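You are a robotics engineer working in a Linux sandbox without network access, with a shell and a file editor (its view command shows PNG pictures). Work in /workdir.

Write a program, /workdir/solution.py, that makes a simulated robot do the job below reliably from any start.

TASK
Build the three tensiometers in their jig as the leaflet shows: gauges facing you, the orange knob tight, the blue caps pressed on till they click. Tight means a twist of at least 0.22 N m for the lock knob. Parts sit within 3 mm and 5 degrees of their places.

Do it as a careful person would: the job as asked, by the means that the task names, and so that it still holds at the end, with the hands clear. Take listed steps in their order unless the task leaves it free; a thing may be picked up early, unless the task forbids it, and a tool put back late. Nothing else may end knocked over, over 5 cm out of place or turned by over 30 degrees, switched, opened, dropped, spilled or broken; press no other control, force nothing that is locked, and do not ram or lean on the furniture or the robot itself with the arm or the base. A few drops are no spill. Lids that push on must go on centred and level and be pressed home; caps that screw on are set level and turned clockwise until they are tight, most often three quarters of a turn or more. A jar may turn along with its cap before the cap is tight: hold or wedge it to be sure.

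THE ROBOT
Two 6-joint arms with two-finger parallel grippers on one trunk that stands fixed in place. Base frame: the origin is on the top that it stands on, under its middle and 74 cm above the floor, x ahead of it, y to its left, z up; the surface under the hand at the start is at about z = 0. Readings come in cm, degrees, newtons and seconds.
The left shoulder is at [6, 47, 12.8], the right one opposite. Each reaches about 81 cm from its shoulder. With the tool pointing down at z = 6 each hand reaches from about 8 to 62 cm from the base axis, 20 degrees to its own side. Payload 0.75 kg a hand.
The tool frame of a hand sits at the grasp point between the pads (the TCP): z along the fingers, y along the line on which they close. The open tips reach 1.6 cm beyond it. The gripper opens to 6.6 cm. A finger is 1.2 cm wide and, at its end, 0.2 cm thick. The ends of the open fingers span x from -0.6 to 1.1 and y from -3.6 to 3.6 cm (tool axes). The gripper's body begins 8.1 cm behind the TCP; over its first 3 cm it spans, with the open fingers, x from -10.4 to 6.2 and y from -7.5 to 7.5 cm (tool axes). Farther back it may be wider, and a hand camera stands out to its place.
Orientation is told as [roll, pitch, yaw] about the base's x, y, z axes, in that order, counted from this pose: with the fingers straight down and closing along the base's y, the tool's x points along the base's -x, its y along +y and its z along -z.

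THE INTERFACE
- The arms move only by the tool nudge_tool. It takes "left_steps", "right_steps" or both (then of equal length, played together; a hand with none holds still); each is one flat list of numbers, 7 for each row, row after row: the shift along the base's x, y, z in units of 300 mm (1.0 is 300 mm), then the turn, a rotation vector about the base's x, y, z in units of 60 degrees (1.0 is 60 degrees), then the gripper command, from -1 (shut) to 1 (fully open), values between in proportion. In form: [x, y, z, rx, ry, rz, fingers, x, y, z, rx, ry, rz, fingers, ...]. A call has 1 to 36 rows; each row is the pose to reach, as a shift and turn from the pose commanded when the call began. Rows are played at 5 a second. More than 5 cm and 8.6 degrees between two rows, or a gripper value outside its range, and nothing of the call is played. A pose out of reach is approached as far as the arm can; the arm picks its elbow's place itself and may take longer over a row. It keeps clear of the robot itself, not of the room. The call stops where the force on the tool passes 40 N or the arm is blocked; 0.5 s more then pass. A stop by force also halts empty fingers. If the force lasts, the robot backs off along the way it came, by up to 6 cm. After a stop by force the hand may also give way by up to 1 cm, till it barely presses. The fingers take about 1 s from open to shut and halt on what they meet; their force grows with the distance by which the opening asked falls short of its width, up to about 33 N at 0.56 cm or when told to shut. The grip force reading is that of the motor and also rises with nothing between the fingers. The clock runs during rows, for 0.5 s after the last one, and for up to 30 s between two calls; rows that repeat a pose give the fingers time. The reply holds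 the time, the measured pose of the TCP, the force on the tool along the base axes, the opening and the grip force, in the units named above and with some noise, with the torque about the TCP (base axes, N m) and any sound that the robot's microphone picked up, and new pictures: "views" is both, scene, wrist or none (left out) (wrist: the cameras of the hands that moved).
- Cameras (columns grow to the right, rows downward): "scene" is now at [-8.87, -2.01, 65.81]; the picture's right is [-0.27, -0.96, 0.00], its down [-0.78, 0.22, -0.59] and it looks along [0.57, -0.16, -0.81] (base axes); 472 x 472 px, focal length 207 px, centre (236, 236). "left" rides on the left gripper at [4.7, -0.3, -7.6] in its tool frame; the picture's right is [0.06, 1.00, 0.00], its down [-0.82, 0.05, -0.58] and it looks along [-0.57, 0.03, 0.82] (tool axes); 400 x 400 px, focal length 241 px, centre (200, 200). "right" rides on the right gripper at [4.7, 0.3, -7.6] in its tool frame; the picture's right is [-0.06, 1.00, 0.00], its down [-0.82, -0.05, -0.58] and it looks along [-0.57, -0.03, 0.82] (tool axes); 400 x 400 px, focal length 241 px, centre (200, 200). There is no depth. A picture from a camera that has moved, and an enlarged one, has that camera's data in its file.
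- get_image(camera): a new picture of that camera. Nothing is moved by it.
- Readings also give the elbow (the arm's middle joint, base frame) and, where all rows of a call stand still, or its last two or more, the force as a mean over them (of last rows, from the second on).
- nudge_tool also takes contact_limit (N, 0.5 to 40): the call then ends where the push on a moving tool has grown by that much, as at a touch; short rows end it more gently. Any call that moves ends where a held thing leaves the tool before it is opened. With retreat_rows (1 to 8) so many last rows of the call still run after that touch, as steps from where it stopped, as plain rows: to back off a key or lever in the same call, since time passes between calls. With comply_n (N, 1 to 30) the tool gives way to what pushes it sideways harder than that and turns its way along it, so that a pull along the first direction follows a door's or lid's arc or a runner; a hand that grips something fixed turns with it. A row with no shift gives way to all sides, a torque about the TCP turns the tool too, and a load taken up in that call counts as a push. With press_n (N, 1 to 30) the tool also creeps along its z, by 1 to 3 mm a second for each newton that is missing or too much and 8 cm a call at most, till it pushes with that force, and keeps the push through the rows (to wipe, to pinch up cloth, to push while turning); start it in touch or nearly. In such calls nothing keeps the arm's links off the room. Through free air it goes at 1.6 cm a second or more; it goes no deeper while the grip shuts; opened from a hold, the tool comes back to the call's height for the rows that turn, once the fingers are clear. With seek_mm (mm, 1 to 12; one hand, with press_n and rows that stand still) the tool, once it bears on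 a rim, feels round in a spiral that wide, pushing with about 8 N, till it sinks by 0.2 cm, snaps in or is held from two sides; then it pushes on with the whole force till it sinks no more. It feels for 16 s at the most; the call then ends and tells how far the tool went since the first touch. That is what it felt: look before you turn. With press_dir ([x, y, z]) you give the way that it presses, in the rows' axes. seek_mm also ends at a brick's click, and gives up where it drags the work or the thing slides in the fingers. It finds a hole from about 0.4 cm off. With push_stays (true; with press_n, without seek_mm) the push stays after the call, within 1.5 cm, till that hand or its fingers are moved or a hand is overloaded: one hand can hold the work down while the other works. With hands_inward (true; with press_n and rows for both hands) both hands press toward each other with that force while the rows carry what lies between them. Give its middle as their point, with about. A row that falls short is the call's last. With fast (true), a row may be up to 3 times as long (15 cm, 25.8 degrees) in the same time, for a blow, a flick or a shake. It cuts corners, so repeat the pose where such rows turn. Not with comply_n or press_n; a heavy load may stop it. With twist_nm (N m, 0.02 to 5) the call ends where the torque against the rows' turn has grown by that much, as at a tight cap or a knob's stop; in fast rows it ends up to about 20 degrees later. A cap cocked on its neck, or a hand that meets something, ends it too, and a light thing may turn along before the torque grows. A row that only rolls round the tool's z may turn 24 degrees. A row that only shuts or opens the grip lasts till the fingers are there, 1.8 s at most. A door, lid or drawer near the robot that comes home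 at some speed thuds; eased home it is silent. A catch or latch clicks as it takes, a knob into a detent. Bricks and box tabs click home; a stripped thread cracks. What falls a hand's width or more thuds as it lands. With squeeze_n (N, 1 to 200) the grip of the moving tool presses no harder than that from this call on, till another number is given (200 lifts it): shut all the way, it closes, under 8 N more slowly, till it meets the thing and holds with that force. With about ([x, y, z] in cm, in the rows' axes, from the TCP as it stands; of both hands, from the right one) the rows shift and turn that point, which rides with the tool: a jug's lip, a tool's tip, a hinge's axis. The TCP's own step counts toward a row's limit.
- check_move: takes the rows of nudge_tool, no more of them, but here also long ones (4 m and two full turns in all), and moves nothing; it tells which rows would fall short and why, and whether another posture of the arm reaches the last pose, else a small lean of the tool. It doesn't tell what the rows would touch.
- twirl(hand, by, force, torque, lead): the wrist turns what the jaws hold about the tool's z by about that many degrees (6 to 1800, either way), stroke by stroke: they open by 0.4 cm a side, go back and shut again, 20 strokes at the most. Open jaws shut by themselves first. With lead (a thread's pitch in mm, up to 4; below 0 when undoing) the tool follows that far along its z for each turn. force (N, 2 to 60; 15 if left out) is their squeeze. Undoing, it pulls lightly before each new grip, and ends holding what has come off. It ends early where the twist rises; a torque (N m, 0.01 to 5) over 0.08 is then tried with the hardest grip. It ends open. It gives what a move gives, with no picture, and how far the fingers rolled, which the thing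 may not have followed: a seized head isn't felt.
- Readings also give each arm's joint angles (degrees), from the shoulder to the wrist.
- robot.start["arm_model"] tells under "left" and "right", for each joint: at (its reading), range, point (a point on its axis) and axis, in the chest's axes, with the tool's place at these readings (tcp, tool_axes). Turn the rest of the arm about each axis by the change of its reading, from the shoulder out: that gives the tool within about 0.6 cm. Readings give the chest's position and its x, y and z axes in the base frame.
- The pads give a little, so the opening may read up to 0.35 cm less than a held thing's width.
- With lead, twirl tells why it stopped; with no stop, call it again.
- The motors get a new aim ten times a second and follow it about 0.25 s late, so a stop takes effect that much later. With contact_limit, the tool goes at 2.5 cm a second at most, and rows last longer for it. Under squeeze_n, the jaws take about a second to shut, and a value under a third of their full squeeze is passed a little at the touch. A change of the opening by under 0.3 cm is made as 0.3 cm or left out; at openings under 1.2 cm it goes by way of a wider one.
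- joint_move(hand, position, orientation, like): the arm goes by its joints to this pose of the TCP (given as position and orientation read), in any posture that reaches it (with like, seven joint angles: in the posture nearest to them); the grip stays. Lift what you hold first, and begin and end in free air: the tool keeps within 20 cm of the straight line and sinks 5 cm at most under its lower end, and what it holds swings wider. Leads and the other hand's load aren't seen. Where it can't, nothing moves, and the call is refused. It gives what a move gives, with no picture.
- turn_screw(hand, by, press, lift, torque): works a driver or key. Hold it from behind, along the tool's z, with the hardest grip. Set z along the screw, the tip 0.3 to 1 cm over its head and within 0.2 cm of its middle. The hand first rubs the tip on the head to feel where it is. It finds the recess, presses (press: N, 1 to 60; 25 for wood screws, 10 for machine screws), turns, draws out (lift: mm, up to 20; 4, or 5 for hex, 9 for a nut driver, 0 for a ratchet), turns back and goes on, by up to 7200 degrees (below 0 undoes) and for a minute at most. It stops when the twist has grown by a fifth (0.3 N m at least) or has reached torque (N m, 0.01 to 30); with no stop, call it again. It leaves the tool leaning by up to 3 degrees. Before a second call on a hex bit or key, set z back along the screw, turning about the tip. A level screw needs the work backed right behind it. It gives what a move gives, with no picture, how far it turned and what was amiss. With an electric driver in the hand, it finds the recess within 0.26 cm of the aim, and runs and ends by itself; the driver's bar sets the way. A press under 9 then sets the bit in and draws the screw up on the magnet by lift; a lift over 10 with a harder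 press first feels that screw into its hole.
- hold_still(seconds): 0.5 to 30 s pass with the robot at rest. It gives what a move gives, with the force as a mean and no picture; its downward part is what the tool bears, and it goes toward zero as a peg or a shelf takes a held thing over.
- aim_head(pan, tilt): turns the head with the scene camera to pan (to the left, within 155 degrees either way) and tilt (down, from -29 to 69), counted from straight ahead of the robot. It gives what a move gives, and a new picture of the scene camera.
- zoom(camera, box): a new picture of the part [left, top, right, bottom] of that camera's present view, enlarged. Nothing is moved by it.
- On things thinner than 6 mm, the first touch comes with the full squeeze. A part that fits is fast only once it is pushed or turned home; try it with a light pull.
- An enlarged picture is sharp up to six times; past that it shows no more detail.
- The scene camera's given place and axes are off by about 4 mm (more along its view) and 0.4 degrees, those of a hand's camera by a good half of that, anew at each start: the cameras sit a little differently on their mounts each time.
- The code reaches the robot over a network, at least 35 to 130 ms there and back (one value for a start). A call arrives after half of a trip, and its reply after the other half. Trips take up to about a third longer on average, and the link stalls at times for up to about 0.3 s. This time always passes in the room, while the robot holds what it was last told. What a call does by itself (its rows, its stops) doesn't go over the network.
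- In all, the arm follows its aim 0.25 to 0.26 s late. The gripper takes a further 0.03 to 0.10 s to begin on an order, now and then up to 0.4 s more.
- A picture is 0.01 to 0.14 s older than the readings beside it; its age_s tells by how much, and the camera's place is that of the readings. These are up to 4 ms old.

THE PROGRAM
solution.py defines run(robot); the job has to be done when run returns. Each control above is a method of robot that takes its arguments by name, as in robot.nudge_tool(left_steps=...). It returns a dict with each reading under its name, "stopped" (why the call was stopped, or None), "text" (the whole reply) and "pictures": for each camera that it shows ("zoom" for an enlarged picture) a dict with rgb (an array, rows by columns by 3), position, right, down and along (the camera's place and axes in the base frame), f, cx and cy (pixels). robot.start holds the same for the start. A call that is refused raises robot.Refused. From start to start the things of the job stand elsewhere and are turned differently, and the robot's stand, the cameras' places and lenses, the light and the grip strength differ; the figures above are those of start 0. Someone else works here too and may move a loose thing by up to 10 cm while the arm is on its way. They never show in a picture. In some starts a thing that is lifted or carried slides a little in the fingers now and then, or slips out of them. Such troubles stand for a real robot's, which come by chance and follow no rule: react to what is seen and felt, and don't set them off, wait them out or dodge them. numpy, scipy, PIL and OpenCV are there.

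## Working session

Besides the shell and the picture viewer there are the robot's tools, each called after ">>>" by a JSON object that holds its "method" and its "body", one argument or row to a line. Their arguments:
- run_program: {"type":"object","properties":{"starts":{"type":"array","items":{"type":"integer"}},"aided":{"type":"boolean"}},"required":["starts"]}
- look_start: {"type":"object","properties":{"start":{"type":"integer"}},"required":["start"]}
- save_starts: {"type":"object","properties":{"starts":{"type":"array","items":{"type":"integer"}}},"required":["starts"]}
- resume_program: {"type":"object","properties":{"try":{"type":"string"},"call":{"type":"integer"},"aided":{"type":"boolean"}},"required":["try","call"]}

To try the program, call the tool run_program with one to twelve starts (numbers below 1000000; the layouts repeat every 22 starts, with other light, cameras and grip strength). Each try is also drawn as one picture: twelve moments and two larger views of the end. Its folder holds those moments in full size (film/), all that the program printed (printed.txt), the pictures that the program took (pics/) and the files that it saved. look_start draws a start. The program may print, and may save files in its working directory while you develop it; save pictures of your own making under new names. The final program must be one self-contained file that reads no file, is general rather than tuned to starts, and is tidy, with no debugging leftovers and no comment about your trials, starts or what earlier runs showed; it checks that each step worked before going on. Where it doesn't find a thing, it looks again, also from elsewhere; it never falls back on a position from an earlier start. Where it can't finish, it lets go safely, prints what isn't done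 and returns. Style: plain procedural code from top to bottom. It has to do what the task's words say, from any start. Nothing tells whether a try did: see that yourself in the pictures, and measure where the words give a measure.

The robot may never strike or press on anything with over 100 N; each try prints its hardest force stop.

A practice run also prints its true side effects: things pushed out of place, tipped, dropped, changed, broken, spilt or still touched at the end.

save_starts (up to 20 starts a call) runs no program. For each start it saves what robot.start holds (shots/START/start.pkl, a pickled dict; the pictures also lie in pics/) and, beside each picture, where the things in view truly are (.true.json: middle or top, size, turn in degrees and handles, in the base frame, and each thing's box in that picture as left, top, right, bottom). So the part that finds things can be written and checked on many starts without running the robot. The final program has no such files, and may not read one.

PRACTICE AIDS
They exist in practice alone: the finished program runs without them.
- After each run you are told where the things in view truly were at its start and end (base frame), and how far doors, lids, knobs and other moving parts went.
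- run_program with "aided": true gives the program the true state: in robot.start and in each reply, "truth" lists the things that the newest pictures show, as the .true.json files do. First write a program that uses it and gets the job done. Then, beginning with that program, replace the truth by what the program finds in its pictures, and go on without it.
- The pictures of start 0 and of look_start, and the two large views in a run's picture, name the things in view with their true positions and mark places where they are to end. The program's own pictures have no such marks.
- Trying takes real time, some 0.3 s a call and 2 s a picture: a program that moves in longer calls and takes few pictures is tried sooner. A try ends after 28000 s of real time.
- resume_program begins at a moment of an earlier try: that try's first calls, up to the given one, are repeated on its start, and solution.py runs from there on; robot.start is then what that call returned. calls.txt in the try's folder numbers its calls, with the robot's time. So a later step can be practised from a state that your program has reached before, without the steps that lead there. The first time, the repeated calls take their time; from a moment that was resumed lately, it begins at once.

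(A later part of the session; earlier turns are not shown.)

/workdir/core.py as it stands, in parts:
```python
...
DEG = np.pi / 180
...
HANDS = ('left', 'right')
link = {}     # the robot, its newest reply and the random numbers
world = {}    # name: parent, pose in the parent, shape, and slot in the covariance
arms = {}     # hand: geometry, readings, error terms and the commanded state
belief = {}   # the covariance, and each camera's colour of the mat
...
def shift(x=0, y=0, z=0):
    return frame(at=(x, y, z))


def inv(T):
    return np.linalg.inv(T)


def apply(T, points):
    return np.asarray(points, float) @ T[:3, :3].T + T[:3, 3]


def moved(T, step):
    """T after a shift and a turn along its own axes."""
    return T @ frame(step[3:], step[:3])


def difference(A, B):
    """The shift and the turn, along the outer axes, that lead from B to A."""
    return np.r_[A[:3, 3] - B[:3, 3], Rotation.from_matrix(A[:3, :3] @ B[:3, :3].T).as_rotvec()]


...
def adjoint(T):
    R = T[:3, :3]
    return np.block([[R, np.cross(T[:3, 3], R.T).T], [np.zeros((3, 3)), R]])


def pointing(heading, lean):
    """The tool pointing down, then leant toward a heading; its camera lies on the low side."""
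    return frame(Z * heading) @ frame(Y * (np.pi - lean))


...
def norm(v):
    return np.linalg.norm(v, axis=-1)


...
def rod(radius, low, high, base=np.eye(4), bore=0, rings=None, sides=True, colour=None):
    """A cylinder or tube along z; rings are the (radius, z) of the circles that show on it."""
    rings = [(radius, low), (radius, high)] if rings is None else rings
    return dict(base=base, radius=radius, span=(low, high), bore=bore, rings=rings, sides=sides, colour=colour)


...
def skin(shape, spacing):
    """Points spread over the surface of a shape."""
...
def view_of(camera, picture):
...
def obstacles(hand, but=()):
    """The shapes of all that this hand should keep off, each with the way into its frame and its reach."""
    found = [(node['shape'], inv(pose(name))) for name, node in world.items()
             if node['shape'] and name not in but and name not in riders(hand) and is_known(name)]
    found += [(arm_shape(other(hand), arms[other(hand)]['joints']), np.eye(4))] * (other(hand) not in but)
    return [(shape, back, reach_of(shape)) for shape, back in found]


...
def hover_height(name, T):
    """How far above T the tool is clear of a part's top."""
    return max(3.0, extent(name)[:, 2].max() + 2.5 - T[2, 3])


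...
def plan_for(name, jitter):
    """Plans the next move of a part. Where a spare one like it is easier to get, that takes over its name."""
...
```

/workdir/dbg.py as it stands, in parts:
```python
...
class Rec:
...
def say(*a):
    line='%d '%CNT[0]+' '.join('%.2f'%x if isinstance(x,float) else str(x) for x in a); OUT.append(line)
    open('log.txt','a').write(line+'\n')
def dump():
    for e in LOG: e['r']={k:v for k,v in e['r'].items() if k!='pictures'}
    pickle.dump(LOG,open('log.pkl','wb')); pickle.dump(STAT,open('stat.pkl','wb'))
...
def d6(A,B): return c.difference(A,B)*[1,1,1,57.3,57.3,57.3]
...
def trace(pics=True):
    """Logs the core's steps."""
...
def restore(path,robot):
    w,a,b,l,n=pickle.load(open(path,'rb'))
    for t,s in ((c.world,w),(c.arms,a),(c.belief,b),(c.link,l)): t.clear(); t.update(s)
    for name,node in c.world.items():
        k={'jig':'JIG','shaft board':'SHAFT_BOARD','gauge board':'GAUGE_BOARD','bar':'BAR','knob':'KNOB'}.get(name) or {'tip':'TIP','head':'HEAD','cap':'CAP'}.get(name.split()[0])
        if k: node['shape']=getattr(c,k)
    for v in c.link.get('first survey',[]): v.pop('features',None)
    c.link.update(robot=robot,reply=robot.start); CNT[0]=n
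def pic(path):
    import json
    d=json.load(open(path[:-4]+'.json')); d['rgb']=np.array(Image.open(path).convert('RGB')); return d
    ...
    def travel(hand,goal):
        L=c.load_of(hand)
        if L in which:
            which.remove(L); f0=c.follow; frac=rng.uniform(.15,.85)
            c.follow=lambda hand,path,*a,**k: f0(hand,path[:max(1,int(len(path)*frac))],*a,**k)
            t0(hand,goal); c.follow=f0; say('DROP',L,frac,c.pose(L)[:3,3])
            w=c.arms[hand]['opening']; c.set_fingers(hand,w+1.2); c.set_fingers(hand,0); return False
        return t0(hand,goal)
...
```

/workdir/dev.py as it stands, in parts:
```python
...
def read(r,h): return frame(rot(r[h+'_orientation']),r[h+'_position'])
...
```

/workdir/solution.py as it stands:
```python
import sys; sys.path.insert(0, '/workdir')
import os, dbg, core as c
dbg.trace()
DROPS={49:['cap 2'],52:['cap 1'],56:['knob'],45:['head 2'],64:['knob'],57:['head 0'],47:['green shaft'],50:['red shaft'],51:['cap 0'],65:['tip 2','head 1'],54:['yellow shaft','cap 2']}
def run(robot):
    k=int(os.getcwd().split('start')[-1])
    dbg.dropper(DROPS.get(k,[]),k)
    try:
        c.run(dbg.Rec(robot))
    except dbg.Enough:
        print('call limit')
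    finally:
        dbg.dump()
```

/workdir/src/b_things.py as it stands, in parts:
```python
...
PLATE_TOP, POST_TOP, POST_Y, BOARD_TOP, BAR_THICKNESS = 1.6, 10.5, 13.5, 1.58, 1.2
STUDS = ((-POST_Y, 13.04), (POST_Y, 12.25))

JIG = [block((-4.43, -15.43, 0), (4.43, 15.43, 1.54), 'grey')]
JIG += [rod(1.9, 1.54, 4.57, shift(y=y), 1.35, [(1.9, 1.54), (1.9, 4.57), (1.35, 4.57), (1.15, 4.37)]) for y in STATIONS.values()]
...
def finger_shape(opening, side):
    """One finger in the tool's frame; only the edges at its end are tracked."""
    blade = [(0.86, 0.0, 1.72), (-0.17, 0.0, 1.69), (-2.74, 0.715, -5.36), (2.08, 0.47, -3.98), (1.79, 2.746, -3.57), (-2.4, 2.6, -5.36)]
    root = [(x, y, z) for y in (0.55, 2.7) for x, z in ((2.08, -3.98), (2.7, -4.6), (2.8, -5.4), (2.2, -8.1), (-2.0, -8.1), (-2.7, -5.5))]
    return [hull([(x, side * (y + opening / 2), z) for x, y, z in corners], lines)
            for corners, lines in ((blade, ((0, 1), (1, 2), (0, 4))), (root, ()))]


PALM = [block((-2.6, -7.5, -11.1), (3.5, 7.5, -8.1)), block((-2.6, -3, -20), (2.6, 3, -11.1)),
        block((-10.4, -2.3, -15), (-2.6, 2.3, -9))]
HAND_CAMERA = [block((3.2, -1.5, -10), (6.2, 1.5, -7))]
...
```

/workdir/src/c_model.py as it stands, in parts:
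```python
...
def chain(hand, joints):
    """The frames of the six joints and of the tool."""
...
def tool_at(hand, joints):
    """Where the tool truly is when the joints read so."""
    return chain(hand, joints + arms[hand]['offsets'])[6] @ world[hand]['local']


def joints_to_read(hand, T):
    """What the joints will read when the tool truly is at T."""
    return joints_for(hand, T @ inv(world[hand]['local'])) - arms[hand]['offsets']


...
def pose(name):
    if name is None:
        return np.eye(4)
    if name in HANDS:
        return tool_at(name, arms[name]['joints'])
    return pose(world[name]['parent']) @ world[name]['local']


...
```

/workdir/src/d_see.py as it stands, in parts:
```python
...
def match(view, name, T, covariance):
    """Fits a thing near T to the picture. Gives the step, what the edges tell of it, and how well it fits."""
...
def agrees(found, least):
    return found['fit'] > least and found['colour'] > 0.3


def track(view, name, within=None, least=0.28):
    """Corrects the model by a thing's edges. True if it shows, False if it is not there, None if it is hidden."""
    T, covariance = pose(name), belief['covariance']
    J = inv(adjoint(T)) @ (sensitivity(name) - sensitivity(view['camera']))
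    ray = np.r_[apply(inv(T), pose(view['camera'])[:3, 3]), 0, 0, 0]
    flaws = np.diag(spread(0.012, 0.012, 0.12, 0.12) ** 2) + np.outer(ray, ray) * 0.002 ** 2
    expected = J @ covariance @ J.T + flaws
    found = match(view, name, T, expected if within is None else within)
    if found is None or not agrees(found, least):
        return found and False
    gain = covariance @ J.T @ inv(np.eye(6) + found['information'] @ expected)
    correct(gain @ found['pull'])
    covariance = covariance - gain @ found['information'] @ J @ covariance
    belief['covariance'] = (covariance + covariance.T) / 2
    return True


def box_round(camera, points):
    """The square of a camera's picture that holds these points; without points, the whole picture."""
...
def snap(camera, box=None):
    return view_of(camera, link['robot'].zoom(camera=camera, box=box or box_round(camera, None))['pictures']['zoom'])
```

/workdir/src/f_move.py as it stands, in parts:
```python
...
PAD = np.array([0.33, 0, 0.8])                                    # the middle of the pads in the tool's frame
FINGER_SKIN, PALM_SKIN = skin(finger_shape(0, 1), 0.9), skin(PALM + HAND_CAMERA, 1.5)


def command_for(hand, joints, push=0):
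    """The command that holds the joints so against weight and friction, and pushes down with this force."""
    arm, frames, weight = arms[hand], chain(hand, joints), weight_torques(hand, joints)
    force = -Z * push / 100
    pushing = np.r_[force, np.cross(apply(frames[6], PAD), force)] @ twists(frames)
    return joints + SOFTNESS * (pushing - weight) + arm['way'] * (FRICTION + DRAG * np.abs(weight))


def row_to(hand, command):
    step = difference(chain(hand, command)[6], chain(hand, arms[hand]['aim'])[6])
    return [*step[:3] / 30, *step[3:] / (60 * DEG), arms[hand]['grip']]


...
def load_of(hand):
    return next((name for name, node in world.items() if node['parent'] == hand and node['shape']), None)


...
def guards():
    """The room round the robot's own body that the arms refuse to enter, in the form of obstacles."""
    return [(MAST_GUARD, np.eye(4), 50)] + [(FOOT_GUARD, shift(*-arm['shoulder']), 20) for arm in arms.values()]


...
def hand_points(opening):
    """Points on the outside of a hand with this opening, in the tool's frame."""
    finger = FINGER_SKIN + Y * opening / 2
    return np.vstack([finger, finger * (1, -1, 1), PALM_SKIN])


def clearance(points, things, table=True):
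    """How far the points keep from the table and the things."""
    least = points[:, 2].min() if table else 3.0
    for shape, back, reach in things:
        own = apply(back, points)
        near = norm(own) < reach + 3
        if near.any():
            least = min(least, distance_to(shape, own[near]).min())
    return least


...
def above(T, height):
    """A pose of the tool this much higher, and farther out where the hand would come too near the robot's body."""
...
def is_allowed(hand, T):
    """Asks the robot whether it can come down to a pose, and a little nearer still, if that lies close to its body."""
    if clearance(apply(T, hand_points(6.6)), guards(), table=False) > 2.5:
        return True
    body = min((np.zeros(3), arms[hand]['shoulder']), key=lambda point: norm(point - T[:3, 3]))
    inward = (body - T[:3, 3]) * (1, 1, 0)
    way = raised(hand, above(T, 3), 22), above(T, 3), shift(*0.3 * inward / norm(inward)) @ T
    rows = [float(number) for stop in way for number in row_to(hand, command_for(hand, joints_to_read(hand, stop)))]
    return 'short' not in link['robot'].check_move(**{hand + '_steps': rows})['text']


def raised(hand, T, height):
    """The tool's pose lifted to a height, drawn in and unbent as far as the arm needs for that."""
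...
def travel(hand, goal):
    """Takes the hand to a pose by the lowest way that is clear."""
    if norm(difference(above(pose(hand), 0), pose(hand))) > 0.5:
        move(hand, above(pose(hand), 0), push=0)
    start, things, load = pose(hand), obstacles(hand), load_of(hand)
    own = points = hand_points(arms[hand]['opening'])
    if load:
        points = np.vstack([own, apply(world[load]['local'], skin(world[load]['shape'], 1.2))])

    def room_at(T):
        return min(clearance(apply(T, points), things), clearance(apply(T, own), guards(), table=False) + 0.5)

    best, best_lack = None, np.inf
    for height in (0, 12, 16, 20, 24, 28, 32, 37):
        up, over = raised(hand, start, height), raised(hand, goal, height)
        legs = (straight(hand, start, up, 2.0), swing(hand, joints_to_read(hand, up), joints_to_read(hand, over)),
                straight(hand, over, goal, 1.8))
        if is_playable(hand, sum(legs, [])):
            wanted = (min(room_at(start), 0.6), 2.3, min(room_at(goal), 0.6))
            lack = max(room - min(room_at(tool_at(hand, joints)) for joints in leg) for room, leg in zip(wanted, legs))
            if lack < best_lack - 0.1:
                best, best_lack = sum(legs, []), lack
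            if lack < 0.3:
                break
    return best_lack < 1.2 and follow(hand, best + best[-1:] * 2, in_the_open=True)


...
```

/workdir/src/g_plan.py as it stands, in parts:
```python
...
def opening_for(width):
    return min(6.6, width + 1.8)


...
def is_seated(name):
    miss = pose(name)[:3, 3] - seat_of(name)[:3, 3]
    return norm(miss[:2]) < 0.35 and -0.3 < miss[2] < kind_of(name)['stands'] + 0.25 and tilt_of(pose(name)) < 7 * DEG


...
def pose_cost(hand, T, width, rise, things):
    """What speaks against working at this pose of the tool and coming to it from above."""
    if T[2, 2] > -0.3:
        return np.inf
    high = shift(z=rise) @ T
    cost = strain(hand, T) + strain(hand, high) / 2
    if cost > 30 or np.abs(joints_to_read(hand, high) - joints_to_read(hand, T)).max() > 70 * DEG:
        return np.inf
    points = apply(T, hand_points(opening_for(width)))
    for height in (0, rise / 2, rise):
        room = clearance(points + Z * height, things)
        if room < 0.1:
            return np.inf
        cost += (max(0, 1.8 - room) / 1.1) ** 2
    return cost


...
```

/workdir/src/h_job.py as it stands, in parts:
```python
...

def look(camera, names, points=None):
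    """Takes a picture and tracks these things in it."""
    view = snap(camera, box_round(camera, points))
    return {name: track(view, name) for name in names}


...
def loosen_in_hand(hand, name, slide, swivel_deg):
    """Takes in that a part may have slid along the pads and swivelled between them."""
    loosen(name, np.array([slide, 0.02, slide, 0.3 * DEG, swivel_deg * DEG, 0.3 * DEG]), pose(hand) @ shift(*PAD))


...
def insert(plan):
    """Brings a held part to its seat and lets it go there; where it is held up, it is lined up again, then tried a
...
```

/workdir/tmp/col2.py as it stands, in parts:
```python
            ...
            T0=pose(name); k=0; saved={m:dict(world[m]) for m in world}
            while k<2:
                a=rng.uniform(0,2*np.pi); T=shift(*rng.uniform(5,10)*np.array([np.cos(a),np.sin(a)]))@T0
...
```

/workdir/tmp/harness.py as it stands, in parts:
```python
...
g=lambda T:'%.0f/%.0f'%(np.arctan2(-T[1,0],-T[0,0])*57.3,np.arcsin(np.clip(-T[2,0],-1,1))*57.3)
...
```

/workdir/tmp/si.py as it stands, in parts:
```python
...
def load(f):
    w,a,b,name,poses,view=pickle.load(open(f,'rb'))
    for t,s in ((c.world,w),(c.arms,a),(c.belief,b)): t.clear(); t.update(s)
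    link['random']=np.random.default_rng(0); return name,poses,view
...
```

View /workdir/tmp/a.png

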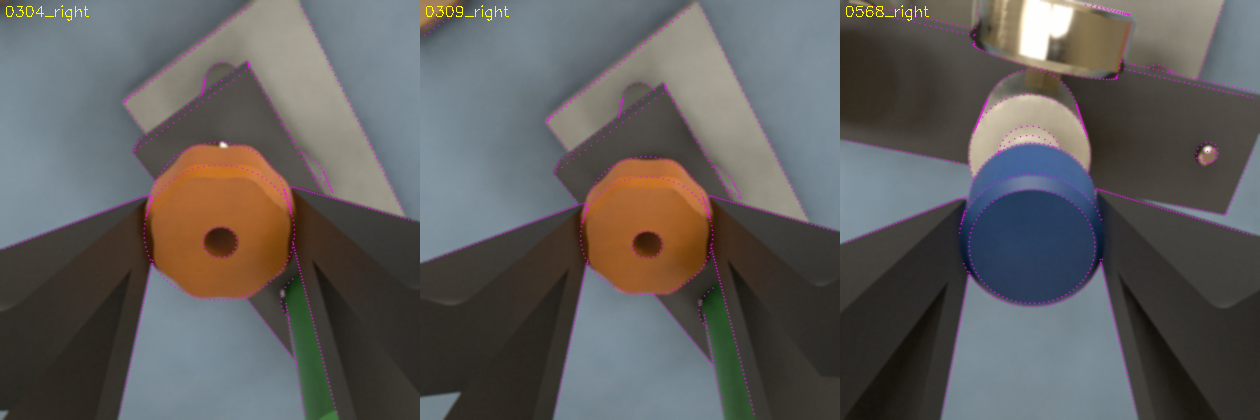

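```bash
cd /workdir && python3 - <<'E'
import re
def sub(path,old,new):
    s=open(path).read(); assert s.count(old)==1,(path,old,s.count(old)); open(path,'w').write(s.replace(old,new))

# colour test
sub('src/d_see.py',"    return found['fit'] > least and found['colour'] > 0.3\n",
 "    return found['fit'] > least and found['colour'] > (0.1 if found['fit'] > 0.75 else 0.3)\n")
sub('src/d_see.py',"def track(view, name, within=None, least=0.28):","def track(view, name, within=None, least=0.26):")

# travel: no descent or ascent that grazes
sub('src/f_move.py',"""            wanted = (min(room_at(start), 0.6), 2.3, min(room_at(goal), 0.6))
            lack = max(room - min(room_at(tool_at(hand, joints)) for joints in leg) for room, leg in zip(wanted, legs))
""","""            rising, crossing, sinking = (min(room_at(tool_at(hand, joints)) for joints in leg) for leg in legs)
            lack = max(2 * (min(room_at(start), 0.6) - rising), 2.3 - crossing, 3 * (min(room_at(goal), 0.7) - sinking))
""")
sub('src/f_move.py',"""FINGER_SKIN, PALM_SKIN = skin(finger_shape(0, 1), 0.9), skin(PALM + HAND_CAMERA, 1.5)
""","""FINGER_SKIN, PALM_SKIN = skin(finger_shape(0, 1), 0.9), skin(PALM + HAND_CAMERA, 1.5)
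FOREARM_SKIN = skin([rod(3.5, -16, 2)], 2.5)
""")
sub('src/f_move.py',"""def clearance(points, things, table=True):""","""def forearm_points(hand, T):
    \"\"\"Points on the wrist's end of the forearm when the tool is at T.\"\"\"
    return apply(chain(hand, joints_to_read(hand, T))[3], FOREARM_SKIN)


def clearance(points, things, table=True):""")
sub('src/f_move.py',"""        return min(clearance(apply(T, points), things), clearance(apply(T, own), guards(), table=False) + 0.5)
""","""        return min(clearance(np.vstack([apply(T, points), forearm_points(hand, T)]), things),
                   clearance(apply(T, own), guards(), table=False) + 0.5)
""")
sub('src/f_move.py',"""    way = raised(hand, above(T, 3), 22), above(T, 3), shift(*0.3 * inward / norm(inward)) @ T
    rows = [float(number) for stop in way for number in row_to(hand, command_for(hand, joints_to_read(hand, stop)))]
""","""    way = [joints_to_read(hand, stop) for stop in (raised(hand, above(T, 3), 22), above(T, 3), shift(*0.3 * inward / norm(inward)) @ T)]
    way.insert(0, (arms[hand]['joints'] + way[0]) / 2)
    rows = [float(number) for joints in way for number in row_to(hand, command_for(hand, joints))]
""")

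# planning: the whole way down
sub('src/g_plan.py',"""    points = apply(T, hand_points(opening_for(width)))
    for height in (0, rise / 2, rise):
        room = clearance(points + Z * height, things)
        if room < 0.1:
            return np.inf
        cost += (max(0, 1.8 - room) / 1.1) ** 2
    return cost
""","""    points = np.vstack([apply(T, hand_points(opening_for(width))), forearm_points(hand, T)])
    for height in (0, rise / 2, rise):
        room = clearance(points + Z * height, things)
        if room < 0.1:
            return np.inf
        cost += (max(0, 1.8 - room) / 1.1) ** 2
    points = (points + Z * np.arange(rise + 2, 24, 2)[:, None, None]).reshape(-1, 3)
    room = clearance(points[points[:, 2] < TALLEST + 2.2], things, table=False)
    return cost + (max(0, 2.2 - room) / 0.6) ** 2 if room > 0.6 else np.inf
""")
sub('src/b_things.py',"STUDS = ((-POST_Y, 13.04), (POST_Y, 12.25))\n","STUDS = ((-POST_Y, 13.04), (POST_Y, 12.25))\nTALLEST = 23.0\n")
sub('src/g_plan.py',"norm(miss[:2]) < 0.35 and -0.3","norm(miss[:2]) < 0.5 and -0.3")

# slides in the fingers
sub('src/h_job.py',"""def look(camera, names, points=None):
    \"\"\"Takes a picture and tracks these things in it.\"\"\"
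    view = snap(camera, box_round(camera, points))
    return""","""def notice_slide(view, hand, name):
    \"\"\"Moves a held part in the model if the view shows that it has slid down in the fingers.\"\"\"
    options = []
    for slide in (0, 0.6, 1.2, 1.8):
        T = shift(z=-slide) @ pose(name)
        axes = adjoint(inv(T) @ pose(hand) @ shift(*PAD))
        found = match(view, name, T, axes @ np.diag([0.25, 0.08, 0.25, DEG, 5 * DEG, DEG]) ** 2 @ axes.T)
        if found and agrees(found, 0.3):
            options.append((found['fit'] * min(1, found['colour'] + 0.3) - 0.05 * (slide > 0), slide, moved(T, found['step'])))
    _, slide, T = max(options, key=lambda option: option[0], default=(0, 0, None))
    if slide and norm(difference(T, pose(name))[:3]) > 0.45:
        world[name]['local'] = inv(pose(hand)) @ T
        loosen_in_hand(hand, name, 0.25, 4)


def look(camera, names, points=None):
    \"\"\"Takes a picture and tracks these things in it.\"\"\"
    view = snap(camera, box_round(camera, points))
    if camera in HANDS and load_of(camera):
        notice_slide(view, camera, load_of(camera))
    return""")
E
python3 build.py; cat build.py; sed -i 's/while k<2:/while k<1:/' tmp/col2.py; export OMP_NUM_THREADS=1; timeout 570 python3 tmp/col2.py 0 > tmp/c0.txt 2>&1 & timeout 570 python3 tmp/col2.py 1 > tmp/c1.txt 2>&1; wait; cat tmp/c0.txt tmp/c1.txt
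```

```text
import glob
open('/workdir/core.py','w').write(''.join(open(f).read() for f in sorted(glob.glob('/workdir/src/[a-z]_*.py'))))
8 cap 0 moved right [ 18.14 -43.06] ['take col 1.0 fore 8.2 15/-15']
12 green shaft  right [31.9 19.6] ['take col 10.6 fore 1.5 90/68']
```

```bash
cd /workdir && cat >> dbg.py <<'E'
def slider(which):
    """Practice only: grips these parts higher than the model thinks, once, as if they had slid."""
    t0,s0=c.take,c.settle; which=dict(which)
    def take(plan):
        def settle(hand,goal,*a):
            up=which.pop(plan['name'],0)
            if up: say('SLIDE',plan['name'],up)
            return s0(hand,c.shift(z=up)@goal,*a)
        c.settle=settle
        try: return t0(plan)
        finally: c.settle=s0
    c.take=take
    n0=c.notice_slide
    def notice_slide(view,hand,name):
        T=c.pose(name); n0(view,hand,name)
        if not np.allclose(T,c.pose(name)): say('NOTICED',name,d6(c.pose(name),T))
    c.notice_slide=notice_slide
E
cat > tmp/sol_slide.py <<'E'
import sys; sys.path.insert(0, '/workdir')
import os, dbg, core as c
dbg.trace()
SLIDES={66:{'tip 0':1.1,'head 1':1.1},68:{'red shaft':1.2,'cap 0':.6},70:{'tip 2':1.2,'knob':.6},77:{'green shaft':1.2,'head 2':1.2},80:{'bar':.5},81:{'tip 1':.7,'yellow shaft':1.2,'head 0':.9}}
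def run(robot):
    k=int(os.getcwd().split('start')[-1])
    dbg.slider(SLIDES.get(k,{}))
    try:
        c.run(dbg.Rec(robot))
    except dbg.Enough:
        print('call limit')
    finally:
        dbg.dump()
E
cp tmp/sol_slide.py solution.py
cat > tmp/t45c.py <<'E'
import sys; sys.path.insert(0,'/workdir')
import pickle, glob, os, numpy as np, dbg, core as c
dbg.say=print; dbg.slider({})
for tag in ('45_tip_2','53_knob','49_bar','52_head_1','54_cap_0'):
    w,a,b,plan,f1,f2,n=pickle.load(open('/workdir/tmp/ih/041_start%s.pkl'%tag,'rb'))
    c.world.update(w); c.arms.update(a); c.belief.update(b); c.link['random']=np.random.default_rng(0)
    hand,name=plan['hand'],plan['name']; c.loosen_in_hand(hand,name,.2,4)
    v=c.view_of(hand,dbg.pic(f1)); c.notice_slide(v,hand,name); print(tag,c.track(v,'jig'),c.track(v,name),c.apply(c.inv(c.pose(name))@c.pose(hand),c.PAD))
E
OMP_NUM_THREADS=1 python3 tmp/t45c.py; cat > tmp/t65b.py <<'E'
import sys; sys.path.insert(0,'/workdir/tmp')
from harness import *
L=pickle.load(open('/workdir/runs/041_start65/log.pkl','rb'))
class R: start=L[693]['r']
dbg.restore('/workdir/runs/041_start65/cp_cap_2.pkl',R)
t0=time.time(); plan=plan_for('cap 2',0); print(time.time()-t0,plan['hand'],g(pose('cap 2')@plan['take']))
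def fo(hand,path,**k):
    P=hand_points(4.2); th=obstacles(hand); print([round(float(clearance(apply(tool_at(hand,q),P),th)),1) for q in path]); return True
c.follow=fo
T=pose('cap 2')@plan['take']; t0=time.time(); print(c.travel('right',above(T,hover_height('cap 2',T))),time.time()-t0)
T=shift(*pose('cap 2')[:3,3])@shift(z=1.35)@pointing(-30*DEG,15*DEG)@shift(*-PAD); t0=time.time(); print(c.travel('right',above(T,hover_height('cap 2',T))),time.time()-t0)
E
OMP_NUM_THREADS=1 python3 tmp/t65b.py
```

```text
NOTICED tip 2 [ 0.23  0.05 -1.24 -1.48 -5.7  -0.04]
45_tip_2 True True [ 0.34 -0.2   5.63]
53_knob True True [-0.01  0.04  1.78]
49_bar None True [-0.   -0.04  1.19]
52_head_1 True True [0.04 0.02 3.53]
54_cap_0 True True [-0.03 -0.02  1.33]
6.584144115447998 right 15/30
[2.8, 13.0, 14.3, 14.4, 14.4, 14.4, 14.4, 14.2, 15.7, 15.5, 21.9, 13.9, 12.2, 9.4, 4.7, 4.8, 4.9, 4.3, 4.3, 4.3, 3.9, 2.8, 2.0, 1.9, 1.9, 1.9]
True 0.40544891357421875
False 0.6697208881378174
```

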